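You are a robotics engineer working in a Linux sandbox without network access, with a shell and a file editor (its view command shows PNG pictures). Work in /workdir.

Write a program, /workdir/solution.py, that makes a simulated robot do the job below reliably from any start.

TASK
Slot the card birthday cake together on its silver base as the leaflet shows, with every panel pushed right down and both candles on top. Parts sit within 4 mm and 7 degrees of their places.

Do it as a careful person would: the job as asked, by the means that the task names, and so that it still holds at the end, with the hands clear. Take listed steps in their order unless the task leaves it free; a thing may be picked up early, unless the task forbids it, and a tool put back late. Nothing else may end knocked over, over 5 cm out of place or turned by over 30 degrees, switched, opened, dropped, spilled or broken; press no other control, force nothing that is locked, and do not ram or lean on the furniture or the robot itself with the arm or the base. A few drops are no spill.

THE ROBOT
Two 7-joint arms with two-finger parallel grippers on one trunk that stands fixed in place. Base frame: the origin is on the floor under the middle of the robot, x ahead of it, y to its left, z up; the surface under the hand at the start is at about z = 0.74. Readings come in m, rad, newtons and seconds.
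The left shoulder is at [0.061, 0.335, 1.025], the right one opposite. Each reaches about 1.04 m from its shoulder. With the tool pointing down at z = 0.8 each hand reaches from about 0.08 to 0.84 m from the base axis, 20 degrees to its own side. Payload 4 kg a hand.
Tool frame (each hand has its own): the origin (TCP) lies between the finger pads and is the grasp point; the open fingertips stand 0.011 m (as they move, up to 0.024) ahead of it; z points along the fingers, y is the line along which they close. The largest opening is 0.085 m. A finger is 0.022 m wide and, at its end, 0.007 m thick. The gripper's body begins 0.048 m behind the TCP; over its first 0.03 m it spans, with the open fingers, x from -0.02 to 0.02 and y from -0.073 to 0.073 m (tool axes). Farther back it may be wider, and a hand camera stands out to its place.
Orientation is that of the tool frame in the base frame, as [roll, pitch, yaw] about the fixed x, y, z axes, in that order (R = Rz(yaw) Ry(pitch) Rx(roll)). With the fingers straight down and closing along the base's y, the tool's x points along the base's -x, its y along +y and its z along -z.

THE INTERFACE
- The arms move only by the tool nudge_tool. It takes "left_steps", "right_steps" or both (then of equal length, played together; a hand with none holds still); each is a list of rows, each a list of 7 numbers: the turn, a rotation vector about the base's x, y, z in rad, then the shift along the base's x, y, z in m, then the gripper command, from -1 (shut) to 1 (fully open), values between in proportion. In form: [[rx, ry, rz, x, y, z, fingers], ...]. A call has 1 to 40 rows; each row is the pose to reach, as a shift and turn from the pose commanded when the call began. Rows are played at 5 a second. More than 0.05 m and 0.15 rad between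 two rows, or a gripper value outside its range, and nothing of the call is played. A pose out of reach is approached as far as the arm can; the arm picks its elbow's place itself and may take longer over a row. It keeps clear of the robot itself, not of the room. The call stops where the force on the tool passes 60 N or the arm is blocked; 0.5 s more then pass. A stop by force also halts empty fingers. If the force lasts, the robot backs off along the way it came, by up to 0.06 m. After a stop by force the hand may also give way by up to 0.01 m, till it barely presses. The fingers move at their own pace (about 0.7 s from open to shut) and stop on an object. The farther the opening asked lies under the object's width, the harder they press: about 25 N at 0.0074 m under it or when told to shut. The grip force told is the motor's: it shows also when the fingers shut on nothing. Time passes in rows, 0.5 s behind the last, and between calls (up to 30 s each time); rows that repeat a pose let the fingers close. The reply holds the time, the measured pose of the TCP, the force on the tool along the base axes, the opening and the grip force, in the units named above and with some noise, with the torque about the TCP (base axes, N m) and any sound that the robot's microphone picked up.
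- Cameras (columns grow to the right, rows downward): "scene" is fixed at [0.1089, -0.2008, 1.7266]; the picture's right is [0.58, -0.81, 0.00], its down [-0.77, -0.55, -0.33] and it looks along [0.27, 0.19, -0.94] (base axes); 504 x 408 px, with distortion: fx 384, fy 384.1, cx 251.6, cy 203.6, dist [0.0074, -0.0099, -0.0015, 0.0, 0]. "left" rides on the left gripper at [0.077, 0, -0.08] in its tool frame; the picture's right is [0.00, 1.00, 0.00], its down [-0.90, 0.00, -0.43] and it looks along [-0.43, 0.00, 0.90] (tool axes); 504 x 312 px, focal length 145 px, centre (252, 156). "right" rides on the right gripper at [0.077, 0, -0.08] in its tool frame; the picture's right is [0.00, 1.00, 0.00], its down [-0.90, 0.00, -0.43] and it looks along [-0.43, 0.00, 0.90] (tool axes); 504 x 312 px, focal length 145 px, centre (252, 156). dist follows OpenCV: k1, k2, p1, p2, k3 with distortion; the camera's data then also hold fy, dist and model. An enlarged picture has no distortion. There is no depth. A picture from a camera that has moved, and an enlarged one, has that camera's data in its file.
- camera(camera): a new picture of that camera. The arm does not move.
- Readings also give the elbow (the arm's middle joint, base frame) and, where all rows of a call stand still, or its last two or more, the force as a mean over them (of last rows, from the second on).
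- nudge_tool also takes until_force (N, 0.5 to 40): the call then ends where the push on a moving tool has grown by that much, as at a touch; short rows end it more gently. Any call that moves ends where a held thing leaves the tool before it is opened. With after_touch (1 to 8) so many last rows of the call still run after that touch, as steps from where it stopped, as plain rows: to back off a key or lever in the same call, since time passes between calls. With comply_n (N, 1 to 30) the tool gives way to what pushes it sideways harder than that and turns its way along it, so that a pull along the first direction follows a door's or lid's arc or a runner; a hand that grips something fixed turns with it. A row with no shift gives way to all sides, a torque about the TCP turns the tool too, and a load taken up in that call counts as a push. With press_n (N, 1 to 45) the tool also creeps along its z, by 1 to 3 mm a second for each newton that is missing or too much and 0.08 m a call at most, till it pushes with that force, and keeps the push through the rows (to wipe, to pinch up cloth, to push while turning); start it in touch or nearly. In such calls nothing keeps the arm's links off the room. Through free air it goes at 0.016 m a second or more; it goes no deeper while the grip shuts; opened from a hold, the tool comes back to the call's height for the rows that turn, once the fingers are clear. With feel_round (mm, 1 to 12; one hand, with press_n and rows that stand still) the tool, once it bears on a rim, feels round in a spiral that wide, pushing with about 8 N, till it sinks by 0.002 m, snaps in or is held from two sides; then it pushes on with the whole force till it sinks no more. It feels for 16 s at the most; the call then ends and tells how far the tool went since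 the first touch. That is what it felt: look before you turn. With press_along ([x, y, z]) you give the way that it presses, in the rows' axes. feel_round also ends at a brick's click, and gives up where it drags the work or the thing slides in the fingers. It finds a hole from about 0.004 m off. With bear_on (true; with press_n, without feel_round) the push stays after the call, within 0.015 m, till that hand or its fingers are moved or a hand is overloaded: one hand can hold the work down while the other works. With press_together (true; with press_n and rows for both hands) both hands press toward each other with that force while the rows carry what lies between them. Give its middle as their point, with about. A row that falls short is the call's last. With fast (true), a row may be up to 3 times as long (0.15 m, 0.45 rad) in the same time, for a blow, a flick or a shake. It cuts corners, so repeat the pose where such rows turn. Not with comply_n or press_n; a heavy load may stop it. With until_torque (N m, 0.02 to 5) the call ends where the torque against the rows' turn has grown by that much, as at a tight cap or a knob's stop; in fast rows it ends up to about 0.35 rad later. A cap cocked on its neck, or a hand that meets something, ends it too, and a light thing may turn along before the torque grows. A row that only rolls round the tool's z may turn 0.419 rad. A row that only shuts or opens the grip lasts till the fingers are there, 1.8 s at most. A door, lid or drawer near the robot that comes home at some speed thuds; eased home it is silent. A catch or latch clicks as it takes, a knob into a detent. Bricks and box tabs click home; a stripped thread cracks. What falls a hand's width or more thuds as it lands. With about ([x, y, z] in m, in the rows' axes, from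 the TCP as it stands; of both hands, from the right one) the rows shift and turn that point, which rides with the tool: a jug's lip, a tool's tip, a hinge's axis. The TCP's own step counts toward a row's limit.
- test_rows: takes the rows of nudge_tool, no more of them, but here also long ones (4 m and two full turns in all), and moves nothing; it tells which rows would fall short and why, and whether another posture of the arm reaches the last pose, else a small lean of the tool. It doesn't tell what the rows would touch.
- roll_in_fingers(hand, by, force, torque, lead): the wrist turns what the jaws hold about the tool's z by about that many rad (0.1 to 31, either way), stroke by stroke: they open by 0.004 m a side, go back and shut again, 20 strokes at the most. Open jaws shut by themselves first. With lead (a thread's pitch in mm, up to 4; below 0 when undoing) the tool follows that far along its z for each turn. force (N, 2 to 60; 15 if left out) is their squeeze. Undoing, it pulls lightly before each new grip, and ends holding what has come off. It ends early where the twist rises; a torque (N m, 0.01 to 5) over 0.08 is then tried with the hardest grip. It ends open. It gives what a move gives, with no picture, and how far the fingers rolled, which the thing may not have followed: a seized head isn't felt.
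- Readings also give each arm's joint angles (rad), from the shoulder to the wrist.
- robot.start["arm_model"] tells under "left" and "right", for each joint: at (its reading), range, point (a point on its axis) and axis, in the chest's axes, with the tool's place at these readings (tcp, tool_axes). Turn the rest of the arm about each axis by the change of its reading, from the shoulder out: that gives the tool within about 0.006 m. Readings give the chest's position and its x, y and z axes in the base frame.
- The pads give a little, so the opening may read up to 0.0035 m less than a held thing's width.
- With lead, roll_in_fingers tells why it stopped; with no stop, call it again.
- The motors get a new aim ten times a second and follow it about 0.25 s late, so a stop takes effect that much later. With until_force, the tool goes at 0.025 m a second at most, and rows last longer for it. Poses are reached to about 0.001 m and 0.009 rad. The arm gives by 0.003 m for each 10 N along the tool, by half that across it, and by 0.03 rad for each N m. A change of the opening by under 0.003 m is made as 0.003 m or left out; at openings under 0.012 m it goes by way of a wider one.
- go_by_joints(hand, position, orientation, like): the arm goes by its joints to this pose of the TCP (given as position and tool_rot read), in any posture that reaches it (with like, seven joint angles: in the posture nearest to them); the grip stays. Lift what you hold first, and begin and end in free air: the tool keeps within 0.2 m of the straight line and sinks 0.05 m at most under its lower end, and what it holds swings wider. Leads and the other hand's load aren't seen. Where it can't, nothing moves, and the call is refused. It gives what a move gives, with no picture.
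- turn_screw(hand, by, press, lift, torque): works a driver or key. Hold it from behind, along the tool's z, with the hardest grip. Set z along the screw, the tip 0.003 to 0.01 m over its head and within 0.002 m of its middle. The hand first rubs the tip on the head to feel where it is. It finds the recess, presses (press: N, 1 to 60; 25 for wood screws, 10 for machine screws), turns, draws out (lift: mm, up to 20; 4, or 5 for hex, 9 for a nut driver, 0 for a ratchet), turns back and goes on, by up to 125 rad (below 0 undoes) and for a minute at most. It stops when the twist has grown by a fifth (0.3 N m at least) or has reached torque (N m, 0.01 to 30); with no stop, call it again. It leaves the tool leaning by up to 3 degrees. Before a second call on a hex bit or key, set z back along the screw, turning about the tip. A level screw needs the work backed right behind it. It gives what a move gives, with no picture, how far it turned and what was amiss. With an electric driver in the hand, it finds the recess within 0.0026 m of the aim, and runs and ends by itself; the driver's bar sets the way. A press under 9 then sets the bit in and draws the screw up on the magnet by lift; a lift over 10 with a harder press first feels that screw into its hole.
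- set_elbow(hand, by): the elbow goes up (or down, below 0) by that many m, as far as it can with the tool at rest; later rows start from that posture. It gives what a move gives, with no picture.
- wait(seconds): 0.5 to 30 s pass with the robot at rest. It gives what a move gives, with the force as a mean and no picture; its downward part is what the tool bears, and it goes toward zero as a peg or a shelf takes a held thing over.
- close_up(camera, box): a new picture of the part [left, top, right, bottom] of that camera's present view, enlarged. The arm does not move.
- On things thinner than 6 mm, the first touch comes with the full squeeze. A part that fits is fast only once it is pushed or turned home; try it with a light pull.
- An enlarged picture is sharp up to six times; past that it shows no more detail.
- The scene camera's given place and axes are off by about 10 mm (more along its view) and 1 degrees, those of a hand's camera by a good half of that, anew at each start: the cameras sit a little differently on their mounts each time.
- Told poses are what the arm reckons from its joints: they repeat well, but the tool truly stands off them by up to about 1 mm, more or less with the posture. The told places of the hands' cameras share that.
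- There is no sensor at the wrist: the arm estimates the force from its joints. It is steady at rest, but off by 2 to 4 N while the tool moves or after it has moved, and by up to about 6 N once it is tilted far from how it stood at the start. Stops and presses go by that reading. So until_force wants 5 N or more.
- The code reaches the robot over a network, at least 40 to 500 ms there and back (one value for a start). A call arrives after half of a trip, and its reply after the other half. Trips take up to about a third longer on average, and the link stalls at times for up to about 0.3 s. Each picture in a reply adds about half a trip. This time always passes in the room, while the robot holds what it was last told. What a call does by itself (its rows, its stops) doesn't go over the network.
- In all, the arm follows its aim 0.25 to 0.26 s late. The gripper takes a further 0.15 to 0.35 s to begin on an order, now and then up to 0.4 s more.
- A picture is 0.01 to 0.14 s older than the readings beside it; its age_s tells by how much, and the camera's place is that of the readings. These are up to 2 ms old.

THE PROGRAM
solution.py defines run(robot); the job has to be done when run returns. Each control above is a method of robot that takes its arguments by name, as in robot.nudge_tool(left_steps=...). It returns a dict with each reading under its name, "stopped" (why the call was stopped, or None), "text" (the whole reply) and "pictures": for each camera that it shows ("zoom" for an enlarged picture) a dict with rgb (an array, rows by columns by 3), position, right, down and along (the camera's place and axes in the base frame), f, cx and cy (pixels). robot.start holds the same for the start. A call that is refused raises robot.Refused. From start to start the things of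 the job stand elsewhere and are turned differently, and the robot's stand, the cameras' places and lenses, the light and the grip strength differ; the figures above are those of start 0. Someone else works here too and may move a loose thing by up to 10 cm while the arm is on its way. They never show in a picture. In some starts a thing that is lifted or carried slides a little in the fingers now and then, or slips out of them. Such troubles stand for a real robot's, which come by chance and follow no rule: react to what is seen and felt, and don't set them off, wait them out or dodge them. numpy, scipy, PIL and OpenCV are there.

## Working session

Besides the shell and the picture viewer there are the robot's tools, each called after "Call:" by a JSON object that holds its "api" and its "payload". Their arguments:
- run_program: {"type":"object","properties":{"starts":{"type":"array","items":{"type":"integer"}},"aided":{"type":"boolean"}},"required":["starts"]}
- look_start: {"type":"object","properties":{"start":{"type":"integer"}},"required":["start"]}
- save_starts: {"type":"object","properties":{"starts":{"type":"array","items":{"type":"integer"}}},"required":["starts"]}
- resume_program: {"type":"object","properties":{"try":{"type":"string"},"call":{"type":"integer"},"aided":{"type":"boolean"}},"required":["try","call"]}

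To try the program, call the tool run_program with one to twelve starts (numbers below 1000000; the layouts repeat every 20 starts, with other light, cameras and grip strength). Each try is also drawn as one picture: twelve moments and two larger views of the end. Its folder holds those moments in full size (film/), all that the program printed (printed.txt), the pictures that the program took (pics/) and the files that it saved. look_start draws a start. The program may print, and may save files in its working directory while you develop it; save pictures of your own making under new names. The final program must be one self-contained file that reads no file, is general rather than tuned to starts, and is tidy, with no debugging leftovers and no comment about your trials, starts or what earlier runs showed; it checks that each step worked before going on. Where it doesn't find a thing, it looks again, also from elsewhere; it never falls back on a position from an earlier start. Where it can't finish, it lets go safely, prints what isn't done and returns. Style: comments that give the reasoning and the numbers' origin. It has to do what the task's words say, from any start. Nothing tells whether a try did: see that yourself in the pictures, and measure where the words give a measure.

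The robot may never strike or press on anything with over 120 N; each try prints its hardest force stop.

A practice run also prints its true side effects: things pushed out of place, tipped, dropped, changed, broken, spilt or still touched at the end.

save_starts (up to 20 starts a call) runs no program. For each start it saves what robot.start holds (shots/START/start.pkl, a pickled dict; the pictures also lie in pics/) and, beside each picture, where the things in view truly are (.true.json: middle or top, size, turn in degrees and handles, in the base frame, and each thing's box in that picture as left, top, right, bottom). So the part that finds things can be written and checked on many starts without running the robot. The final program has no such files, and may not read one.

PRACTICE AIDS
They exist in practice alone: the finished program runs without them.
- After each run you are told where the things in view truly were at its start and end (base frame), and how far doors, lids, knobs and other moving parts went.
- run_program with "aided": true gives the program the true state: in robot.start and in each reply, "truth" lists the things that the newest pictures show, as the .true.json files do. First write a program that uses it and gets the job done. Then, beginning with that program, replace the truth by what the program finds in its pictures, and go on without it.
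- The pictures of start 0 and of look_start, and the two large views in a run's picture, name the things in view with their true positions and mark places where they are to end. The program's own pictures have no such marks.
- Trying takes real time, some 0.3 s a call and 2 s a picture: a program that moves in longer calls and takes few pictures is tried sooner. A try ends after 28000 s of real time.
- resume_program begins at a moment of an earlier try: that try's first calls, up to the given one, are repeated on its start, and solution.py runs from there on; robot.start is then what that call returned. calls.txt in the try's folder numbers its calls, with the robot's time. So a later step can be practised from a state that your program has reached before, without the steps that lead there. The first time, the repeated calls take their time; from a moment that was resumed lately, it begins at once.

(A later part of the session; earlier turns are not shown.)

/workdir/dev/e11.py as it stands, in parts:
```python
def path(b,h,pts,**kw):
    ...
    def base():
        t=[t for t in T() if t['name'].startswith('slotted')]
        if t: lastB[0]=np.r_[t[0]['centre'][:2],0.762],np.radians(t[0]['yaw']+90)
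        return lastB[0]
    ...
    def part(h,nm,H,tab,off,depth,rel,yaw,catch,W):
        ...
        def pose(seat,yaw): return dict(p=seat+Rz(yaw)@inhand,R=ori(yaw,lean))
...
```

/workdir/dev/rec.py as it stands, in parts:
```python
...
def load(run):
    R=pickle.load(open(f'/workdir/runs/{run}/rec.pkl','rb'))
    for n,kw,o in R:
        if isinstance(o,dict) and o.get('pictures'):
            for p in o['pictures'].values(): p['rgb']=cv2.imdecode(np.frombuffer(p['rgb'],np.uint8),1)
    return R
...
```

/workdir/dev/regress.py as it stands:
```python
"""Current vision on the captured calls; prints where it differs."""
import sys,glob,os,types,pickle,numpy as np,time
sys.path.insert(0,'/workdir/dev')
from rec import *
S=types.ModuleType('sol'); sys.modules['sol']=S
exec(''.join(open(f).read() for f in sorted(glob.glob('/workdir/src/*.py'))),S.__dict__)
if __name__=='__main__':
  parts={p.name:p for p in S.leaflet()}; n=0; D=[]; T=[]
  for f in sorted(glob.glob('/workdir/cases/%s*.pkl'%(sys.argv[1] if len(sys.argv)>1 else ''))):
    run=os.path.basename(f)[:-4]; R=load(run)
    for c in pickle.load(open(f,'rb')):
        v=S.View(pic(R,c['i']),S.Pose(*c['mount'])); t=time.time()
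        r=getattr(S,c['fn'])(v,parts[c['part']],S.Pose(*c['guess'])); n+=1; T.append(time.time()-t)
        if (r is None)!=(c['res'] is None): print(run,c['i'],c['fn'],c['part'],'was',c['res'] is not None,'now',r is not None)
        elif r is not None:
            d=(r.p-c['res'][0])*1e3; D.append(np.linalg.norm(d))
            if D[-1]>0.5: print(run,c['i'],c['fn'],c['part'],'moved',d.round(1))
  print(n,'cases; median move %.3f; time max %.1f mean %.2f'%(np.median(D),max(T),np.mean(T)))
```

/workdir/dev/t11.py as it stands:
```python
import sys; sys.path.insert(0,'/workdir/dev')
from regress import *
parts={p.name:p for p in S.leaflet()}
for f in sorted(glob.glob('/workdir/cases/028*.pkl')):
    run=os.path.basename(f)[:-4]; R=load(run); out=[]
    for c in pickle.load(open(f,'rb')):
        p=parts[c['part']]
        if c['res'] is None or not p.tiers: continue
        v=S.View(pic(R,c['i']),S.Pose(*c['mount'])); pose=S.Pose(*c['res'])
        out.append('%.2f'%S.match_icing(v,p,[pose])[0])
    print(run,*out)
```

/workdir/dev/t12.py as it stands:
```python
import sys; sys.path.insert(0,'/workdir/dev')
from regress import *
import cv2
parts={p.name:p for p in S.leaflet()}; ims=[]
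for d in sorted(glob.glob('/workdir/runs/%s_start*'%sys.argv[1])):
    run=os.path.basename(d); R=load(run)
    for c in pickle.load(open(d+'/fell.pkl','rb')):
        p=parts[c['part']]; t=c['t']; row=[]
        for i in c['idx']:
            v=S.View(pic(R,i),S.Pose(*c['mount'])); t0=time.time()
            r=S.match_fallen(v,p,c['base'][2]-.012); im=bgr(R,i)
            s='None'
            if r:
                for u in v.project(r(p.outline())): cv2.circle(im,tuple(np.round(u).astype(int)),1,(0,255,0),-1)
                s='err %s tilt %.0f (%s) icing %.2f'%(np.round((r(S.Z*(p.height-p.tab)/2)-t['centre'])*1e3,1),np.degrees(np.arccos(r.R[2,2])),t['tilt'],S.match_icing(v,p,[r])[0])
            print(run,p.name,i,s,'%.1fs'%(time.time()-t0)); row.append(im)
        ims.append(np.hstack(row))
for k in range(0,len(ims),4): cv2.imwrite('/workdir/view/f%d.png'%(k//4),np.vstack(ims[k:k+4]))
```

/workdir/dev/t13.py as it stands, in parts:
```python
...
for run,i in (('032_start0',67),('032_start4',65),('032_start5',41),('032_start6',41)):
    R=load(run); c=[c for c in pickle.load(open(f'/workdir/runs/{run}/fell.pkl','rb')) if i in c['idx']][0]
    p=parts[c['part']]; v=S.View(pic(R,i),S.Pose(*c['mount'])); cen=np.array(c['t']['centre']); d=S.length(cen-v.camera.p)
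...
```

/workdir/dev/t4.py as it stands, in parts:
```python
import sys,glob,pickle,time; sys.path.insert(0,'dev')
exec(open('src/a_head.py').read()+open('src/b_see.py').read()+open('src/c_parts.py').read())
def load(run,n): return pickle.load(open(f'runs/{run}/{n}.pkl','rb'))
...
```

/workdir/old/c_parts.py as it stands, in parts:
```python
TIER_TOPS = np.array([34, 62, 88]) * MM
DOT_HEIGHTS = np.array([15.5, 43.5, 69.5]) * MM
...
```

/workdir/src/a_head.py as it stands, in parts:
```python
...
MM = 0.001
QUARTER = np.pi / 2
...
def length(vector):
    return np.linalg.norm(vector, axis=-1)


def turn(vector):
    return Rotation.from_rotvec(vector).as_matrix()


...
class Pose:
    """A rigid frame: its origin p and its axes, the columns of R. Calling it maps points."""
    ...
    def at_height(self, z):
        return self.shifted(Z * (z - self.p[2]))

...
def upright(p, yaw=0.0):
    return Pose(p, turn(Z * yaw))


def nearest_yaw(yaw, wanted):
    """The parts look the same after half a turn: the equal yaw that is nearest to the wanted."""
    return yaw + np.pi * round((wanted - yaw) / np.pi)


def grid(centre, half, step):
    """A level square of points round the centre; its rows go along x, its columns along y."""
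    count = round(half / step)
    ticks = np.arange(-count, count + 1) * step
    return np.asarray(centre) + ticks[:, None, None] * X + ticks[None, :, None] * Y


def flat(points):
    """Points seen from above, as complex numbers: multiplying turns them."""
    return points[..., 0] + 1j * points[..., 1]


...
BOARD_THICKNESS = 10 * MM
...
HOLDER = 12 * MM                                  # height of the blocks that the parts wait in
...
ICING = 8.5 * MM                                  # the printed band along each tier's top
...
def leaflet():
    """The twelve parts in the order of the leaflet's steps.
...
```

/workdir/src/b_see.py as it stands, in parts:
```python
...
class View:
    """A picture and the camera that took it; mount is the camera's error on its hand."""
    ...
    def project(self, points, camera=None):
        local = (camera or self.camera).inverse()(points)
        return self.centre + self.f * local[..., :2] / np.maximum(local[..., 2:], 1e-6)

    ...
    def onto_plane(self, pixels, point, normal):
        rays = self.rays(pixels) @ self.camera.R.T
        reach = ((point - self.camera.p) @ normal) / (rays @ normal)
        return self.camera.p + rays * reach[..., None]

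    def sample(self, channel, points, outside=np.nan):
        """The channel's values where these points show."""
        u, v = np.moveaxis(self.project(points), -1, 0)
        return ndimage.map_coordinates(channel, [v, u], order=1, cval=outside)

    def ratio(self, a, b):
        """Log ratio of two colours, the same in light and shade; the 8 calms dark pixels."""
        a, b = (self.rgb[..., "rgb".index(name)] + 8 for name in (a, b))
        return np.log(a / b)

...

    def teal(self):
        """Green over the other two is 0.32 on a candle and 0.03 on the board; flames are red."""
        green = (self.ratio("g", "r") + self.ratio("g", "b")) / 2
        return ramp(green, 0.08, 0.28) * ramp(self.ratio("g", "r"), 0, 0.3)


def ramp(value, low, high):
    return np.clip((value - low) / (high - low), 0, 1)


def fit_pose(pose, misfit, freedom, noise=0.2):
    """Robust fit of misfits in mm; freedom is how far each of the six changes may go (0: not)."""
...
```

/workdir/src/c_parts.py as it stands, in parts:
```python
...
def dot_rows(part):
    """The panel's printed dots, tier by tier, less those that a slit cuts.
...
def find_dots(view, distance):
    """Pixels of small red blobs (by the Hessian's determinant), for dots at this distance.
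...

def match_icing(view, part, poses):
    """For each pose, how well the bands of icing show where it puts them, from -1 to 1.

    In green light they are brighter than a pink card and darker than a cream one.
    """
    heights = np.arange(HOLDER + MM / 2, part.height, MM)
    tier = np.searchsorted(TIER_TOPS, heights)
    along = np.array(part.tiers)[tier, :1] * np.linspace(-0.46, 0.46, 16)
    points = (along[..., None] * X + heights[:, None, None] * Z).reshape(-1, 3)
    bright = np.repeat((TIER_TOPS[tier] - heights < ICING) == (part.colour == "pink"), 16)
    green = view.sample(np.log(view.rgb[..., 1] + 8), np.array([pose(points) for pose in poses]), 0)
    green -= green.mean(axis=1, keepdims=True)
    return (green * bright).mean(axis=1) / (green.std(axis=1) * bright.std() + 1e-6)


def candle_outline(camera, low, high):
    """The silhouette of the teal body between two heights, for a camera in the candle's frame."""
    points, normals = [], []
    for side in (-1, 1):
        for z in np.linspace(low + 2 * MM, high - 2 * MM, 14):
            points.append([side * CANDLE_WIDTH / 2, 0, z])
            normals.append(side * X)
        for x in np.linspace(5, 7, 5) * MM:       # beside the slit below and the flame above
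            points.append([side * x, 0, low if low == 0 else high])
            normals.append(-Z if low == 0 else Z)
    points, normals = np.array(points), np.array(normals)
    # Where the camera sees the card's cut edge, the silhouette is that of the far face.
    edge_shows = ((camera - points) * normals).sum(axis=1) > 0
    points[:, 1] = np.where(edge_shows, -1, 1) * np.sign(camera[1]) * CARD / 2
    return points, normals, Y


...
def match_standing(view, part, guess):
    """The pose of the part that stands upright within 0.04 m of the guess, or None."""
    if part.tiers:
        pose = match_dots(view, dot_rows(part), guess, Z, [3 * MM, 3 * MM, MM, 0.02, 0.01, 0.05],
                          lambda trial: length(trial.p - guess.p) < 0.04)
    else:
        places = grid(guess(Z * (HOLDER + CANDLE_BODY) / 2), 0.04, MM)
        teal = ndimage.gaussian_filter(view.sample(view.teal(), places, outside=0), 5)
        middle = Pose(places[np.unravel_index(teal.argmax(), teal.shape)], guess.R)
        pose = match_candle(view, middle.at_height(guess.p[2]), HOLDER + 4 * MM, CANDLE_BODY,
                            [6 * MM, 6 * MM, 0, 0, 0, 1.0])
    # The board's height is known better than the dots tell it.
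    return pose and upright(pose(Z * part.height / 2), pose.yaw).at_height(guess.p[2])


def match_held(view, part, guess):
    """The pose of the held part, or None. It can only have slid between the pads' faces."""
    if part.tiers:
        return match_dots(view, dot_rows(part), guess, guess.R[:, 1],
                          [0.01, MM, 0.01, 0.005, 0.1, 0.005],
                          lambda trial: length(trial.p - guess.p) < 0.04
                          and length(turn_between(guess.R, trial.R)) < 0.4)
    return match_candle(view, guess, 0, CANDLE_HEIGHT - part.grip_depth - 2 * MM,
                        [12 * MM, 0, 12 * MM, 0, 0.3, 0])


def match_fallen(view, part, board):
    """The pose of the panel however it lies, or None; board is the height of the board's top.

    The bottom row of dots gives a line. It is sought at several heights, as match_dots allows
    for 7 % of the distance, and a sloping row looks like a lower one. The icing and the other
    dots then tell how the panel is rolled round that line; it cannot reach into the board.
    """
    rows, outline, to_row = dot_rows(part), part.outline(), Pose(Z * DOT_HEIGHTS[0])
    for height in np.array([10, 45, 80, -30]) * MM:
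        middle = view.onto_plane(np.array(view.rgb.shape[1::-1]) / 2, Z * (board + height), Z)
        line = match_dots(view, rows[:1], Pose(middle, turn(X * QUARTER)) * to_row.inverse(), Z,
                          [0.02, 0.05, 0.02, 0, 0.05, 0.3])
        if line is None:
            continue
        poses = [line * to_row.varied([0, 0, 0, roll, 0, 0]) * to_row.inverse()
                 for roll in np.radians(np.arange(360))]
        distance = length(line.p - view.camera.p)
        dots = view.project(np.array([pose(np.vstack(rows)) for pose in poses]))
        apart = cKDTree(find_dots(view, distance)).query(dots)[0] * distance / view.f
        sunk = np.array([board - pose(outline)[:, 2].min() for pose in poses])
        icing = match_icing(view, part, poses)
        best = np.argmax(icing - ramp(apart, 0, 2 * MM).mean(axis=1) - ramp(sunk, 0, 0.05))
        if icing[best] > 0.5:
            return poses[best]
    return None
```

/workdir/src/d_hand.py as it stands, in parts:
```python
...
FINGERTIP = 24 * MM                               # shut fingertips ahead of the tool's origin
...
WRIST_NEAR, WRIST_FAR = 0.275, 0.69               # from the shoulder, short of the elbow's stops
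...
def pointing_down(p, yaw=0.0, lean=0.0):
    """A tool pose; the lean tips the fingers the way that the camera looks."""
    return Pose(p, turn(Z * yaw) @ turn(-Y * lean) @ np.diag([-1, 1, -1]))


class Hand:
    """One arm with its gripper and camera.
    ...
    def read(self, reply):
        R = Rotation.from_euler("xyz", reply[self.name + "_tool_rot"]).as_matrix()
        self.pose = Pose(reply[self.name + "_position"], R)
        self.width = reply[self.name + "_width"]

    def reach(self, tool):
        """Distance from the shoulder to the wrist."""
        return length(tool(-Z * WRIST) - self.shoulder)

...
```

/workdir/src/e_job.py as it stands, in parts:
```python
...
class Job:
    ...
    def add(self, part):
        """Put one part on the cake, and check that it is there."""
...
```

```bash
cd /workdir && cp -r src old/src_v4 && git -C /workdir status >/dev/null 2>&1; mv src/e_job.py src/f_job.py && python - <<'EOF'
s=open('src/c_parts.py').read()
i=s.index('def match_fallen')
s=s[:i]+'''def match_fallen(view, part, clutter):
    """The pose of a panel that lies or leans somewhere in the picture, or None.

    Any two blobs may be the ends of its bottom row of dots; the row's length then tells their
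    distance. The icing and the other dots tell how the panel is rolled round that row, and it
    cannot reach into what it rests on.
    """
    rows, outline, to_row = dot_rows(part), part.outline(), Pose(-Z * DOT_HEIGHTS[0])
    row, board = to_row(rows[0]), Z * clutter.board
    distance = length(view.onto_plane(np.array(view.rgb.shape[1::-1]) / 2, board, Z) - view.camera.p)
    pixels = find_dots(view, distance)
    tree, pixel_mm = cKDTree(pixels), distance / view.f / MM

    def nearest(points):
        apart, index = tree.query(view.project(points))
        return (apart * pixel_mm).clip(max=2).mean(axis=-1), pixels[index]

    ends = (view.onto_plane(pixels, board, Z) - view.camera.p)[np.array(np.triu_indices(len(pixels), 1))]
    nearer = np.ptp(row) / length(ends[1] - ends[0]).clip(MM)
    first, last = view.camera.p + (ends * nearer[:, None])[:, (nearer > 0.6) & (nearer < 1.15)]
    lines = first[:, None] + (last - first)[:, None] * (row[:, :1] / np.ptp(row) + 0.5)
    # Rows inside of what is known to stand there are those of other panels.
    lines = lines[(clutter.height(lines, 8 * MM) > lines[..., 2] + 5 * MM).mean(axis=1) < 0.8]
    doubts, blobs = nearest(lines)

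    rolls = [Pose(R=turn(X * roll)) * to_row for roll in np.radians(np.arange(0, 360, 2))]
    best, best_score = None, 0.1
    for k in np.argsort(doubts)[:min(12, (doubts < 0.7).sum())]:
        line = upright(lines[k].mean(axis=0), np.angle(flat(lines[k, -1] - lines[k, 0])))
        line = fit_pose(line, lambda p: (view.project(p(row)) - blobs[k]).ravel() * pixel_mm,
                        [0.02, 0.02, 0.05, 0, 0.3, 0.05], noise=0.1)
        poses = [line * roll for roll in rolls]
        dots, rims = (np.array([pose(points) for pose in poses]) for points in (np.vstack(rows), outline))
        sunk = ramp(clutter.height(rims) - rims[..., 2], 0, 10 * MM).mean(axis=1)
        scores = match_icing(view, part, poses) - nearest(dots)[0] / 2 - sunk
        if scores.max() > best_score:
            best, best_score = poses[scores.argmax()], scores.max()
            match_fallen.score = best_score
    return best


'''
s=s.replace('''    # The board's height is known better than the dots tell it.
    return pose and upright(pose(Z * part.height / 2), pose.yaw).at_height(guess.p[2])''','''    # A standing panel's icing scores 0.35 and more, dots of a lying one under 0.2.
    if pose is None or part.tiers and match_icing(view, part, [pose])[0] < 0.28:
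        return None
    # The board's height is known better than the dots tell it.
    return upright(pose(Z * part.height / 2), pose.yaw).at_height(guess.p[2])''')
open('src/c_parts.py','w').write(s)
EOF
cat > src/e_push.py <<'EOF'
# ------------------------------------------------------------------- pushing a fallen panel

# Boxes round the shut gripper and its camera, in mm: from and to along the tool's x, half the
# size along its y, and the height over the fingertips at which each begins.
GRIPPER = [(-11, 11, 11, 0), (-13, 13, 32, 38), (-17, 17, 45, 49), (-25, 25, 60, 68), (25, 100, 25, 80)]
FINGER, TIP = 11 * MM, 7 * MM                     # half the width and depth of the shut tips


class Clutter:
    """A map of how high things are on the table, made of points on them."""
    STEP, HALF = 2 * MM, 0.6

    def __init__(self, board, things):
        self.board = board[0, 2]
        self.corner = flat(board).mean() - self.HALF * (1 + 1j)
        self.heights = np.full([round(2 * self.HALF / self.STEP)] * 2, self.board - BOARD_THICKNESS)
        points = np.vstack([board, *things])
        np.maximum.at(self.heights, self.cells(flat(points)), points[:, 2])
        self.heights = ndimage.grey_closing(self.heights, 2)
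        self.inside, self.room = (ndimage.distance_transform_edt(free, self.STEP) for free in
                                  (self.heights > self.board - MM, self.heights < self.board + MM))

    def cells(self, spots):
        spots = (spots - self.corner) / self.STEP + (0.5 + 0.5j)
        return tuple(part.astype(int).clip(0, len(self.heights) - 1) for part in (spots.real, spots.imag))

    def height(self, points, margin=0.0):
        """The greatest height within the margin round each point."""
        widened = ndimage.maximum_filter(self.heights, 2 * round(margin / self.STEP) + 1)
        return widened[self.cells(flat(points))]

    def floor(self, tips, yaw):
        """How low the shut fingertips may go at these spots, with the tool pointing down."""
        hull = np.array([(-x, y, z) for low, high, half, z in GRIPPER
                         for x in np.linspace(low, high, (high - low) // 6 + 2)
                         for y in np.linspace(-half, half, half // 3 + 2)]) * MM
        spots = tips[..., None] + flat(hull) * np.exp(1j * yaw)
        return (ndimage.maximum_filter(self.heights, 3)[self.cells(spots)] - hull[:, 2]).max(axis=-1)


class Berth:
    """Where and how a fallen panel has to lie for the other side's hand to scoop it up.

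    It lies along the board's near edge, in the gap between the candles' and the panels' holders,
    with one end overhanging. Its top points to the middle and a little outward, which brings
    part of the top tier past the edge while the centre of mass is still on the board.
    """
    OUTWARD = 0.22

    def __init__(self, board, base, side):
        self.side, self.y = side, base.p[1] + side * 0.167
        self.edge = board[abs(board[:, 1] - self.y) < 0.01, 0].min()
        self.up = -side * 1j * np.exp(-side * 1j * self.OUTWARD)

    def cost(self, middle, up):
        """How far a panel is from here, in m. It is to be turned while still well on the board."""
        askew = abs(np.angle(up / self.up))
        inside = middle.real - self.edge - 13 * MM
        return (0.06 * askew + (abs(middle.imag - self.y) - 15 * MM).clip(0) + 0.5 * inside
                + 1.2 * (0.06 * ramp(askew, 0.2, 0.7) - inside).clip(0))

    def grip(self, part, pose):
        """The point of the top edge that is a finger's width past the board, or None."""
        top, along = pose(Z * part.height), pose.R[:, 0]
        if abs(np.angle(flat(pose.R[:, 2]) / self.up)) > 0.25:
            return None
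        offset = (self.edge - FINGER - 6 * MM - top[0]) / along[0]
        near = abs(pose(part.outline())[:, 1].mean() - self.y) < 0.03
        return top + along * offset if near and abs(offset) < part.tiers[-1][0] / 2 - 6 * MM else None


@dataclass
class Push:
    cost: float
    start: Pose          # of the tool
    end: Pose
    on_floor: bool       # the tips have to run on what the panel lies on


def plan_pushes(part, pose, clutter, berth, hand, rng):
    """Straight pushes with the shut fingers that nothing is in the way of, each at its best length.

    They come about square to the panel's edges, in lanes 4 mm apart. A push d at r from the
    centre of mass turns a sliding card by (r x d) / (r^2 + its mean squared radius).
    """
    rim = pose(part.outline())[::2]
    middle, up = flat(rim).mean(), flat(pose.R[:, 2])
    ring, step = flat(rim) - middle, 2 * MM
    spread = np.mean(abs(ring) ** 2)
    crowded = clutter.height(rim, 4 * MM) > rim[:, 2] + 5 * MM      # touches something already
    least_inside = clutter.inside[clutter.cells(middle)] - step
    pushes = []
    for angle in np.angle(up) + np.add.outer(np.arange(4) * QUARTER, [-0.25, 0, 0.25]).ravel():
        way, yaw = np.exp(1j * angle), nearest_yaw(angle + QUARTER, hand.neutral)
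        across = (ring / way).imag
        lanes = np.arange(across.min() + rng.uniform(0, 4 * MM), across.max(), 4 * MM)
        each = np.arange(len(lanes))
        # The fingers come down 10 mm behind the panel; from here on, the way is the real axis.
        behind = np.where(abs(across - lanes[:, None]) < FINGER + 4 * MM, (ring / way).real, 1)
        first = behind.argmin(axis=1)
        tips = behind.min(axis=1) - TIP - 10 * MM + 1j * lanes + step * np.arange(70)[:, None]
        levels = np.maximum.accumulate(clutter.floor(middle + tips * way, yaw))
        over_floor = rim[first, 2] - levels
        free = (over_floor > 8 * MM) | (over_floor > -3 * MM) & (levels == levels[0])
        free &= over_floor < 35 * MM

        shift, spin, costs = np.zeros(len(lanes), complex), np.ones(len(lanes), complex), []
        for k, tip in enumerate(tips):
            arms = ring / way * spin[:, None]
            ahead = arms + (shift - tip)[:, None]
            depth = np.where(abs(ahead.imag) < FINGER, TIP - ahead.real, 0)
            arm, depth = arms[each, depth.argmax(axis=1)], depth.max(axis=1).clip(0, 2 * step)
            turned = -arm.imag * depth / (spread + abs(arm) ** 2)
            shift, spin = shift + depth - 1j * turned * arm, spin * np.exp(1j * turned)
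            centre = middle + shift * way
            cells = clutter.cells(centre[:, None] + ring * spin[:, None])
            bumps = ((clutter.heights[cells] > rim[:, 2] + 5 * MM) & ~crowded).any(axis=1)
            # The longer the push, the less sure its end: keep farther from the board's edges.
            topples = clutter.inside[clutter.cells(centre)] < np.minimum(
                least_inside, 6 * MM + 0.15 * abs(shift))
            free[k:] &= ~bumps & ~topples & (abs(np.angle(spin)) < 0.9)
            cramped = 1 - ramp(clutter.room[cells], 0, 20 * MM).mean(axis=1)
            costs.append(berth.cost(centre, up * spin) + 0.1 * cramped + 0.05 * k * step)
            free[k] &= abs(shift) > 2 * MM
        costs = np.where(free, costs, np.inf)
        for lane, k in enumerate(costs.argmin(axis=0)):
            if free[k, lane]:
                on_floor = over_floor[k, lane] <= 8 * MM
                z = levels[k, lane] + FINGERTIP + (0 if on_floor else 3 * MM)
                start, end = (pointing_down([spot.real, spot.imag, z], yaw)
                              for spot in middle + tips[[0, k], lane] * way)
                if all(WRIST_NEAR < hand.reach(tool) < WRIST_FAR for tool in (start, end)):
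                    pushes.append(Push(costs[k, lane], start, end, on_floor))
    return pushes


EOF
python - <<'EOF'
s=open('/workdir/dev/t12.py').read()
s=s.replace('''            r=S.match_fallen(v,p,c['base'][2]-.012); im=bgr(R,i)''','''            cl=true_clutter(R,c); r=S.match_fallen(v,p,cl); im=bgr(R,i)''').replace("icing %.2f'%(","icing %.2f score %.2f'%(").replace("S.match_icing(v,p,[r])[0])","S.match_icing(v,p,[r])[0],S.match_fallen.score)")
s=s.replace("for d in sorted",'''def true_clutter(R,c):
    T=R[0][2]['truth']; B=np.array(c['base']); z=B[2]-.012
    G=S.grid([B[0],B[1],z],.48,.002).reshape(-1,3); d=G-B
    board=G[(d[:,0]>-.185)&(d[:,0]<.135)&(abs(d[:,1])<.4)]
    things=[G[S.length(d[:,:2])<.085]+[0,0,.012]]
    mine=[t for t in T if t['name'].startswith(c['part'][:9])]; mine=max(mine,key=lambda t:t['centre'][0])
    for t in T:
        p=[p for p in S.leaflet() if t['name'].startswith(p.name[:9]) or p.name in t['name']]
        if not p: continue
        p=p[0]; pose=S.upright([*t['centre'][:2],z+p.tab],np.pi/2); hw=.04 if p.tiers else .014
        H=S.grid([0,0,.012-p.tab],.04,.001).reshape(-1,3); things.append(pose(H[(abs(H[:,0])<=hw)&(abs(H[:,1])<=.011)]))
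        if t is not mine: things.append(pose(p.outline()))
    cl=S.Clutter(board,things); cl.points=board; return cl
if __name__=='__main__':
 for d in sorted''',1).replace("for k in range(0,len(ims),4)"," for k in range(0,len(ims),4)")
open('/workdir/dev/t12.py','w').write(s)
EOF
python dev/t12.py 032
```

```text
032_start0 medium pink panel 41 None 0.1s
032_start0 medium pink panel 43 None 0.1s
032_start0 medium pink panel 45 None 0.1s
032_start0 medium cream panel 63 err [ 1.7 -1.1  1.1] tilt 88 (90) icing 0.78 score 0.73 0.1s
032_start0 medium cream panel 65 err [ 1.1 -0.5  1.2] tilt 90 (90) icing 0.80 score 0.75 0.1s
032_start0 medium cream panel 67 err [ 1.7 -1.5 -0.1] tilt 90 (90) icing 0.79 score 0.75 0.1s
032_start1 low pink panel 41 err [-0.4 -0.5  1.6] tilt 80 (90) icing 0.62 score 0.57 0.1s
032_start1 low pink panel 43 err [-0.7  0.5  3.1] tilt 86 (90) icing 0.53 score 0.49 0.1s
032_start1 low pink panel 45 err [-0.2 -0.4  1.4] tilt 86 (90) icing 0.56 score 0.51 0.1s
032_start1 medium cream panel 63 err [-0.4  0.6  1.3] tilt 88 (90) icing 0.92 score 0.86 0.1s
032_start1 medium cream panel 65 err [-0.6  0.6  0.8] tilt 90 (90) icing 0.92 score 0.86 0.1s
032_start1 medium cream panel 67 err [-0.5  0.4  1.1] tilt 90 (90) icing 0.92 score 0.86 0.1s
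032_start2 medium pink panel 41 None 0.1s
032_start2 medium pink panel 43 None 0.1s
032_start2 medium pink panel 45 None 0.1s
032_start2 tall cream panel 63 err [ 0.5 -0.5  1.2] tilt 106 (106) icing 0.84 score 0.80 0.1s
032_start2 tall cream panel 65 err [ 0.5 -0.5  1.1] tilt 106 (106) icing 0.83 score 0.74 0.1s
032_start2 tall cream panel 67 err [ 0.4 -0.5  1. ] tilt 106 (106) icing 0.81 score 0.76 0.1s
032_start3 medium pink panel 41 None 0.1s
032_start3 medium pink panel 43 None 0.1s
032_start3 medium pink panel 45 None 0.1s
032_start3 tall cream panel 63 err [ 0.8 -0.9  1.7] tilt 48 (48) icing 0.87 score 0.83 0.1s
032_start3 tall cream panel 65 err [ 0.8 -1.1  1.8] tilt 48 (48) icing 0.88 score 0.82 0.1s
032_start3 tall cream panel 67 err [ 0.8 -1.   2. ] tilt 48 (48) icing 0.87 score 0.80 0.1s
032_start4 tall pink panel 41 err [-1.8 -0.6  1.5] tilt 90 (90) icing 0.69 score 0.64 0.1s
032_start4 tall pink panel 43 err [-2.2 -1.   1.1] tilt 90 (90) icing 0.66 score 0.60 0.1s
032_start4 tall pink panel 45 err [-1.4 -0.6  1.5] tilt 90 (90) icing 0.68 score 0.63 0.1s
032_start4 low cream panel 65 err [-0.9  0.6  1.6] tilt 94 (90) icing 0.87 score 0.84 0.1s
032_start4 low cream panel 67 err [-0.9  0.2  1.8] tilt 92 (90) icing 0.87 score 0.84 0.1s
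032_start4 low cream panel 69 err [-1.1  0.5  2.1] tilt 92 (90) icing 0.88 score 0.84 0.2s
032_start5 low pink panel 41 None 0.1s
032_start5 low pink panel 43 err [-0.2 -1.2  0.2] tilt 70 (90) icing 0.60 score 0.45 0.1s
032_start5 low pink panel 45 None 0.1s
032_start5 medium cream panel 63 err [-0.7 -0.9  2.2] tilt 88 (90) icing 0.84 score 0.78 0.1s
032_start5 medium cream panel 65 err [-0.7 -1.2  1. ] tilt 90 (90) icing 0.86 score 0.78 0.1s
032_start5 medium cream panel 67 err [-0.7 -0.8  1.8] tilt 90 (90) icing 0.84 score 0.78 0.1s
032_start6 medium pink panel 41 err [-1.8  1.   2.1] tilt 54 (54) icing 0.44 score 0.40 0.1s
032_start6 medium pink panel 43 err [-1.9  1.1  1.6] tilt 54 (54) icing 0.41 score 0.35 0.1s
032_start6 medium pink panel 45 err [-1.5  1.2  2.7] tilt 54 (54) icing 0.45 score 0.40 0.1s
032_start6 low cream panel 63 err [-1.2 -0.   2.6] tilt 66 (64) icing 0.83 score 0.81 0.1s
032_start6 low cream panel 65 err [-0.9  0.6  3.3] tilt 66 (64) icing 0.87 score 0.84 0.1s
032_start6 low cream panel 67 err [-1.1 -0.1  1.9] tilt 66 (64) icing 0.84 score 0.82 0.1s
032_start7 low pink panel 41 None 0.1s
032_start7 low pink panel 43 None 0.1s
032_start7 low pink panel 45 None 0.1s
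032_start7 low cream panel 63 err [-0.1 -0.5  2.5] tilt 62 (62) icing 0.75 score 0.71 0.1s
032_start7 low cream panel 65 err [ 0.2 -0.5  2.7] tilt 62 (62) icing 0.79 score 0.76 0.1s
032_start7 low cream panel 67 err [-0.5 -0.4  2.1] tilt 82 (62) icing 0.68 score 0.67 0.1s
```

```bash
cd /workdir && cat > dev/t15.py <<'EOF'
import sys; sys.path.insert(0,'/workdir/dev')
from t12 import *
import inspect
src=open('/workdir/src/c_parts.py').read(); src=src[src.index('def match_fallen'):]
src=src.replace("    rolls = [","    print(np.sort(doubts)[:6].round(2))\n    rolls = [").replace("        if scores.max() >","        k=scores.argmax(); print(line.p.round(3),'slope %.2f'%line.R[2,0],scores.max().round(2),sunk[k],nearest(dots)[0][k],k*2)\n        if scores.max() >")
exec(src,S.__dict__)
for run,i in (('032_start3',41),('032_start5',41),('032_start5',45)):
    R=load(run); c=[c for c in pickle.load(open(f'/workdir/runs/{run}/fell.pkl','rb')) if i in c['idx']][0]
    p=parts[c['part']]; v=S.View(pic(R,i),S.Pose(*c['mount'])); print(run,c['t']['centre'])
    S.match_fallen(v,p,true_clutter(R,c))
EOF
python dev/t15.py
```

```text
032_start3 [0.478, 0.208, 0.765]
[0.92 1.17 1.37 1.39 1.4  1.45]
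032_start5 [0.434, 0.081, 0.758]
[1.01 1.54 1.56 1.56 1.56 1.56]
032_start5 [0.434, 0.081, 0.758]
[]
```

```bash
cd /workdir && python - <<'EOF'
s=open('src/c_parts.py').read()
s=s.replace("(nearer < 1.15)","(nearer < 1.25)")
s=s.replace("lines = lines[(clutter.height(lines, 8 * MM) > lines[..., 2] + 5 * MM).mean(axis=1) < 0.8]","within = clutter.height(lines, 8 * MM) > lines[..., 2].clip(clutter.board + HOLDER) + 5 * MM\n    lines = lines[within.mean(axis=1) < 0.8]")
s=s.replace("(doubts < 0.7)","(doubts < 1.3)")
open('src/c_parts.py','w').write(s)
EOF
python dev/t12.py 032 | grep -E "start[0235].*pink|start7.*pink"
cat > dev/t16.py <<'EOF'
# false positives: every picture with every other part; and zooms from normal runs
import sys; sys.path.insert(0,'/workdir/dev')
from t12 import *
for d in sorted(glob.glob('/workdir/runs/032_start*')):
    run=os.path.basename(d); R=load(run)
    for c in pickle.load(open(d+'/fell.pkl','rb')):
        cl=true_clutter(R,c)
        for p in parts.values():
            if not p.tiers or p.name==c['part']: continue
            for i in c['idx']:
                v=S.View(pic(R,i),S.Pose(*c['mount'])); r=S.match_fallen(v,p,cl)
                if r and S.length(r(S.Z*.02)-c['t']['centre'])>.06: print(run,c['part'],i,'as',p.name,'%.2f'%S.match_fallen.score,(r.p-c['base']).round(3),'tilt %.0f'%np.degrees(np.arccos(r.R[2,2])))
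EOF
python dev/t16.py
```

```text
032_start0 medium pink panel 41 None 0.1s
032_start0 medium pink panel 43 None 0.1s
032_start0 medium pink panel 45 None 0.1s
032_start2 medium pink panel 41 None 0.1s
032_start2 medium pink panel 43 None 0.1s
032_start2 medium pink panel 45 None 0.1s
032_start3 medium pink panel 41 err [ 0.6 -0.6  1.6] tilt 72 (73) icing 0.69 score 0.62 0.1s
032_start3 medium pink panel 43 err [ 0.3 -0.6  1.7] tilt 72 (73) icing 0.72 score 0.63 0.2s
032_start3 medium pink panel 45 err [ 0.9 -0.6  2.1] tilt 72 (73) icing 0.71 score 0.64 0.1s
032_start5 low pink panel 41 err [-0.3 -0.9  1.3] tilt 78 (90) icing 0.48 score 0.12 0.1s
032_start5 low pink panel 43 err [-0.2 -1.2  0.2] tilt 70 (90) icing 0.60 score 0.45 0.1s
032_start5 low pink panel 45 err [-0.  -0.8  1.8] tilt 90 (90) icing 0.49 score 0.31 0.1s
032_start7 low pink panel 41 None 0.1s
032_start7 low pink panel 43 None 0.1s
032_start7 low pink panel 45 None 0.1s
032_start0 medium pink panel 41 as low pink panel 0.30 [-0.001  0.257  0.126] tilt 162
032_start0 medium pink panel 45 as low pink panel 0.15 [-0.006  0.247  0.069] tilt 21
032_start0 medium pink panel 41 as low cream panel 0.14 [0.062 0.263 0.086] tilt 70
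032_start0 medium pink panel 43 as low cream panel 0.47 [-0.004  0.282  0.065] tilt 66
032_start0 medium pink panel 45 as low cream panel 0.13 [0.076 0.238 0.057] tilt 24
032_start0 medium cream panel 63 as low pink panel 0.44 [-0.073 -0.299  0.036] tilt 152
032_start0 medium cream panel 65 as low pink panel 0.19 [ 0.028 -0.298  0.003] tilt 165
032_start0 medium cream panel 67 as low pink panel 0.40 [-0.015 -0.276  0.073] tilt 168
032_start1 low pink panel 43 as low cream panel 0.22 [-0.025  0.286  0.131] tilt 174
032_start2 medium pink panel 41 as low cream panel 0.26 [0.001 0.286 0.091] tilt 115
032_start2 medium pink panel 45 as low cream panel 0.12 [-0.012  0.253  0.098] tilt 55
032_start3 tall cream panel 63 as low pink panel 0.37 [-0.004 -0.276  0.076] tilt 168
032_start4 tall pink panel 41 as low cream panel 0.42 [-0.107  0.003  0.076] tilt 146
032_start4 low cream panel 69 as tall pink panel 0.70 [-0.007  0.021  0.003] tilt 90
032_start4 low cream panel 69 as medium pink panel 0.39 [-0.006  0.023  0.007] tilt 90
032_start4 low cream panel 65 as low pink panel 0.87 [-0.006  0.001  0.018] tilt 106
032_start4 low cream panel 67 as low pink panel 0.86 [-0.008  0.025  0.008] tilt 74
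032_start4 low cream panel 69 as low pink panel 0.86 [-0.007  0.009  0.005] tilt 58
032_start5 medium cream panel 67 as low pink panel 0.30 [-0.004 -0.299  0.073] tilt 153
032_start7 low pink panel 45 as low cream panel 0.28 [-0.044  0.256  0.097] tilt 6
```

```bash
cd /workdir && python - <<'EOF'
s=open('src/c_parts.py').read()
i=s.index('def match_icing'); j=s.index('def candle_outline')
s=s[:i]+'''def match_print(view, part, poses):
    """For each pose, how much of the panel's print shows where it puts it, from 0 to 1.

    Each tier ends in a band of icing: white on the pink card, brown on the cream one.
    """
    heights = np.arange(HOLDER + MM / 2, part.height, MM)
    tier = np.searchsorted(TIER_TOPS, heights)
    along = np.array(part.tiers)[tier, :1] * np.linspace(-0.46, 0.46, 16)
    points = np.array([pose(along[..., None] * X + heights[:, None, None] * Z) for pose in poses])
    icing = TIER_TOPS[tier] - heights < ICING
    pink, brown = view.pink(), view.brown()
    pale = (1 - pink) * (1 - brown) * (1 - view.board())
    card, band = (pink, pale) if part.colour == "pink" else (pale, brown)
    return (view.sample(card, points[:, ~icing], 0).mean(axis=(1, 2))
            * view.sample(band, points[:, icing], 0).mean(axis=(1, 2)))


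'''+s[j:]
s=s.replace('match_icing','match_print')
open('src/c_parts.py','w').write(s)
s=open('src/b_see.py').read()
s=s.replace('''    def teal(self):''','''    def brown(self):
        """Red over green is 0.5 on the brown icing and about 0 on the cream card."""
        return ramp(self.ratio("r", "g"), 0.15, 0.3) * (1 - self.pink())

    def teal(self):''')
open('src/b_see.py','w').write(s)
EOF
sed -i 's/match_icing/match_print/g' dev/t11.py dev/t12.py; python dev/t11.py; python dev/t12.py 032 | grep -v None;  python dev/t16.py
```

```text
028_start100 0.68 0.68 0.72 0.66 0.67 0.75 0.70 0.71 0.70 0.73
028_start101 0.74 0.78 0.75 0.73 0.71 0.73 0.74 0.70 0.67 0.67
028_start102 0.57 0.55 0.53 0.57 0.53 0.74 0.72 0.71 0.66 0.68
028_start103 0.63 0.66 0.70 0.65 0.65 0.71 0.67 0.68 0.66 0.65
028_start104 0.51 0.51 0.53 0.53 0.52 0.69 0.70 0.66 0.66 0.66
028_start105 0.72
028_start106 0.68 0.87 0.70 0.70 0.64 0.65 0.70 0.71 0.67 0.66 0.65 0.58
028_start107 0.79 0.84 0.84 0.76 0.77 0.72 0.67 0.70 0.72 0.69
028_start108 0.66 0.66 0.62 0.62 0.59 0.68 0.71 0.71 0.69 0.66
028_start109 0.63 0.59 0.63 0.61 0.61 0.75 0.70 0.67 0.67 0.66
028_start110 0.52 0.84 0.54 0.68 0.45 0.41 0.37 0.45 0.45 0.39
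028_start111 0.70 0.67 0.66 0.66 0.63 0.72 0.69 0.69 0.66 0.65
032_start0 medium cream panel 63 err [ 1.7 -1.1  0.6] tilt 90 (90) icing 0.86 score 0.81 0.4s
032_start0 medium cream panel 65 err [ 1.1 -0.5  1.2] tilt 90 (90) icing 0.85 score 0.80 0.2s
032_start0 medium cream panel 67 err [ 1.7 -1.5 -0.1] tilt 90 (90) icing 0.88 score 0.83 0.4s
032_start1 low pink panel 41 err [-0.4 -0.5  1.7] tilt 82 (90) icing 0.89 score 0.85 0.1s
032_start1 low pink panel 43 err [-0.7  0.5  3.1] tilt 86 (90) icing 0.88 score 0.84 0.1s
032_start1 low pink panel 45 err [-0.2 -0.4  1.3] tilt 84 (90) icing 0.88 score 0.84 0.1s
032_start1 medium cream panel 63 err [-0.4  0.6  0.8] tilt 90 (90) icing 0.84 score 0.78 0.1s
032_start1 medium cream panel 65 err [-0.6  0.6  0.8] tilt 90 (90) icing 0.85 score 0.79 0.1s
032_start1 medium cream panel 67 err [-0.5  0.4  1.1] tilt 90 (90) icing 0.85 score 0.79 0.1s
032_start2 tall cream panel 63 err [ 0.5 -0.5  1.2] tilt 106 (106) icing 0.87 score 0.82 0.1s
032_start2 tall cream panel 65 err [ 0.5 -0.5  1.1] tilt 106 (106) icing 0.86 score 0.77 0.1s
032_start2 tall cream panel 67 err [ 0.4 -0.5  1. ] tilt 106 (106) icing 0.86 score 0.81 0.2s
032_start3 medium pink panel 41 err [ 0.6 -0.6  1.6] tilt 72 (73) icing 0.91 score 0.84 0.1s
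032_start3 medium pink panel 43 err [ 0.3 -0.6  1.7] tilt 72 (73) icing 0.90 score 0.81 0.1s
032_start3 medium pink panel 45 err [ 0.9 -0.6  2.1] tilt 72 (73) icing 0.90 score 0.83 0.1s
032_start3 tall cream panel 63 err [ 0.8 -0.9  1.7] tilt 48 (48) icing 0.85 score 0.80 0.1s
032_start3 tall cream panel 65 err [ 0.8 -1.1  1.8] tilt 48 (48) icing 0.84 score 0.78 0.1s
032_start3 tall cream panel 67 err [ 0.8 -1.   2. ] tilt 48 (48) icing 0.85 score 0.78 0.1s
032_start4 tall pink panel 41 err [-1.8 -0.6  1.5] tilt 90 (90) icing 0.91 score 0.86 0.1s
032_start4 tall pink panel 43 err [-2.2 -1.   1.1] tilt 90 (90) icing 0.91 score 0.85 0.1s
032_start4 tall pink panel 45 err [-1.4 -0.6  1.5] tilt 90 (90) icing 0.90 score 0.85 0.1s
032_start4 low cream panel 65 err [-0.9  0.6  2.2] tilt 70 (90) icing 0.84 score 0.81 0.3s
032_start4 low cream panel 67 err [-0.9  0.2  1.9] tilt 88 (90) icing 0.86 score 0.83 0.3s
032_start4 low cream panel 69 err [-1.1  0.5  2. ] tilt 94 (90) icing 0.86 score 0.82 0.2s
032_start5 low pink panel 41 err [-0.3 -0.9  1.4] tilt 80 (90) icing 0.90 score 0.54 0.1s
032_start5 low pink panel 43 err [-0.4 -1.1  0.8] tilt 82 (90) icing 0.90 score 0.80 0.1s
032_start5 low pink panel 45 err [-0.  -0.8  1.6] tilt 88 (90) icing 0.90 score 0.72 0.1s
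032_start5 medium cream panel 63 err [-0.7 -0.9  2.2] tilt 88 (90) icing 0.88 score 0.82 0.1s
032_start5 medium cream panel 65 err [-0.7 -1.2  1. ] tilt 90 (90) icing 0.88 score 0.80 0.1s
032_start5 medium cream panel 67 err [-0.7 -0.8  1.8] tilt 90 (90) icing 0.88 score 0.82 0.1s
032_start6 medium pink panel 41 err [-1.8  1.   2.1] tilt 54 (54) icing 0.88 score 0.84 0.1s
032_start6 medium pink panel 43 err [-1.9  1.1  1.6] tilt 54 (54) icing 0.89 score 0.82 0.1s
032_start6 medium pink panel 45 err [-1.5  1.2  2.7] tilt 54 (54) icing 0.87 score 0.82 0.1s
032_start6 low cream panel 63 err [-1.2 -0.1  2.7] tilt 62 (64) icing 0.82 score 0.80 0.1s
032_start6 low cream panel 65 err [-0.9  0.5  3.4] tilt 62 (64) icing 0.81 score 0.78 0.1s
032_start6 low cream panel 67 err [-1.1 -0.1  2. ] tilt 60 (64) icing 0.84 score 0.82 0.1s
032_start7 low cream panel 63 err [-0.1 -0.5  2.6] tilt 60 (62) icing 0.83 score 0.80 0.1s
032_start7 low cream panel 65 err [ 0.2 -0.5  2.7] tilt 60 (62) icing 0.83 score 0.81 0.1s
032_start7 low cream panel 67 err [-0.5 -0.6  2.8] tilt 56 (62) icing 0.84 score 0.82 0.1s
032_start4 low cream panel 69 as tall pink panel 0.83 [-0.007  0.021  0.003] tilt 90
032_start4 low cream panel 69 as medium pink panel 0.50 [-0.006  0.023  0.008] tilt 92
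032_start4 low cream panel 65 as low pink panel 0.88 [-0.035  0.026  0.003] tilt 94
032_start4 low cream panel 67 as low pink panel 0.87 [-0.034  0.025  0.003] tilt 94
032_start4 low cream panel 69 as low pink panel 0.87 [-0.005 -0.012  0.018] tilt 102
```

```bash
cd /workdir && python - <<'EOF'
s=open('src/c_parts.py').read()
i=s.index("    # A standing panel's icing scores"); j=s.index("def match_held")
s=s[:i]+'''    # The board's height is known better than the dots tell it.
    return pose and upright(pose(Z * part.height / 2), pose.yaw).at_height(guess.p[2])


'''+s[j:]
s=s.replace("best, best_score = None, 0.1","best, best_score = None, 0.5                  # the right pose scores about 0.8")
open('src/c_parts.py','w').write(s)
EOF
cat > dev/t17.py <<'EOF'
# offline closed loop with a noisy model
import sys; sys.path.insert(0,'/workdir/dev')
from t12 import *
class H:
    def __init__(s,side): s.side=side; s.neutral=side*np.pi; s.shoulder=S.SHOULDER*[1,side,1]
    reach=S.Hand.reach
def sim(p,pose,push,cl,rng):
    rim=pose(p.outline()); P=S.flat(rim); c=P.mean(); a,b=S.flat(push.start.p),S.flat(push.end.p); way=(b-a)/abs(b-a)
    a+=rng.normal(0,.0015)+1j*rng.normal(0,.0015); rho=np.mean(abs(P-c)**2)*rng.uniform(.6,1.5); tot=0; c0=c; ring=P-c
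    for u in np.arange(0,abs(b-a),.001):
        q=(c+ring*np.exp(1j*tot)-a)/way-u; d=np.where(abs(q.imag)<.011,.007-q.real,0); k=d.argmax(); d=min(max(d[k],0),.002)
        r=ring[k]*np.exp(1j*tot)/way; w=-r.imag*d/(rho+abs(r)**2); c+=way*(d-1j*w*r); tot+=w
    tot+=rng.normal(0,.03)
    R=S.turn(S.Z*tot); m=rim.mean(0); new=S.Pose(np.array([c.real,c.imag,m[2]])-R@m,R)*pose
    rim=new(p.outline())
    if cl.height(rim).max()<cl.board+.002:
        up=S.flat(new.R[:,2]); up=np.array([up.real,up.imag,0])/abs(up); Rn=np.c_[np.cross(S.Z,up),S.Z,up]
        new=S.Pose(np.array([c.real,c.imag,cl.board+.002])-Rn@p.outline().mean(0),Rn)
    return new
ims=[]; rng=np.random.default_rng(int(sys.argv[1]) if len(sys.argv)>1 else 0)
for d in sorted(glob.glob('/workdir/runs/032_start*')):
    run=os.path.basename(d); R=load(run)
    for c in pickle.load(open(d+'/fell.pkl','rb')):
        cl=true_clutter(R,c); p=parts[c['part']]; pose=S.match_fallen(S.View(pic(R,c['idx'][1]),S.Pose(*c['mount'])),p,cl)
        if not pose: continue
        base=S.upright(c['base']); side=1 if pose.p[1]>base.p[1] else -1; berth=S.Berth(cl.points,base,side)
        im=cv2.cvtColor(np.clip((cl.heights-.73)*4000,0,255).astype(np.uint8),cv2.COLOR_GRAY2BGR); im=cv2.resize(im,None,fx=2,fy=2)
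        px=lambda z:np.c_[((z-cl.corner)/.001).imag,((z-cl.corner)/.001).real].astype(np.int32)
        res='too many'; t=time.time()
        for n in range(30):
            cv2.polylines(im,[px(S.flat(pose(p.outline())))],True,(0,0,255) if n==0 else (255-n*15%255,200,n*25%255))
            if berth.grip(p,pose) is not None: res='ok'; break
            hand=min([H(1),H(-1)],key=lambda h:abs(h.reach(S.pointing_down(pose(S.Z*.02)))-.48))
            P=S.plan_pushes(p,pose,cl,berth,hand,rng)
            if not P: res='stuck'; break
            push=min(P,key=lambda q:q.cost+rng.normal(0,.001))
            cv2.arrowedLine(im,*[tuple(px(np.array([S.flat(q.p)]))[0].tolist()) for q in (push.start,push.end)],(0,255,255))
            pose=sim(p,pose,push,cl,rng)
        print(run,p.name,res,n,'%.1fs'%((time.time()-t)/max(n,1)))
        ims.append((im[400:800,560:1010] if side>0 else im[400:800,190:640])[::-1,::-1])
while len(ims)%4: ims.append(ims[0]*0)
cv2.imwrite('/workdir/view/a.png',np.vstack([np.hstack(ims[k:k+4]) for k in range(0,len(ims),4)]))
EOF
python dev/t17.py
```

```text
032_start0 medium cream panel ok 5 0.4s
032_start1 low pink panel ok 3 0.3s
032_start1 medium cream panel ok 3 0.4s
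032_start2 tall cream panel ok 6 0.5s
032_start3 medium pink panel ok 5 0.4s
032_start3 tall cream panel ok 7 0.5s
032_start4 tall pink panel ok 5 0.5s
032_start4 low cream panel ok 2 0.3s
032_start5 low pink panel ok 3 0.3s
032_start5 medium cream panel ok 7 0.4s
032_start6 medium pink panel ok 4 0.4s
032_start6 low cream panel ok 2 0.3s
032_start7 low cream panel ok 4 0.2s
```

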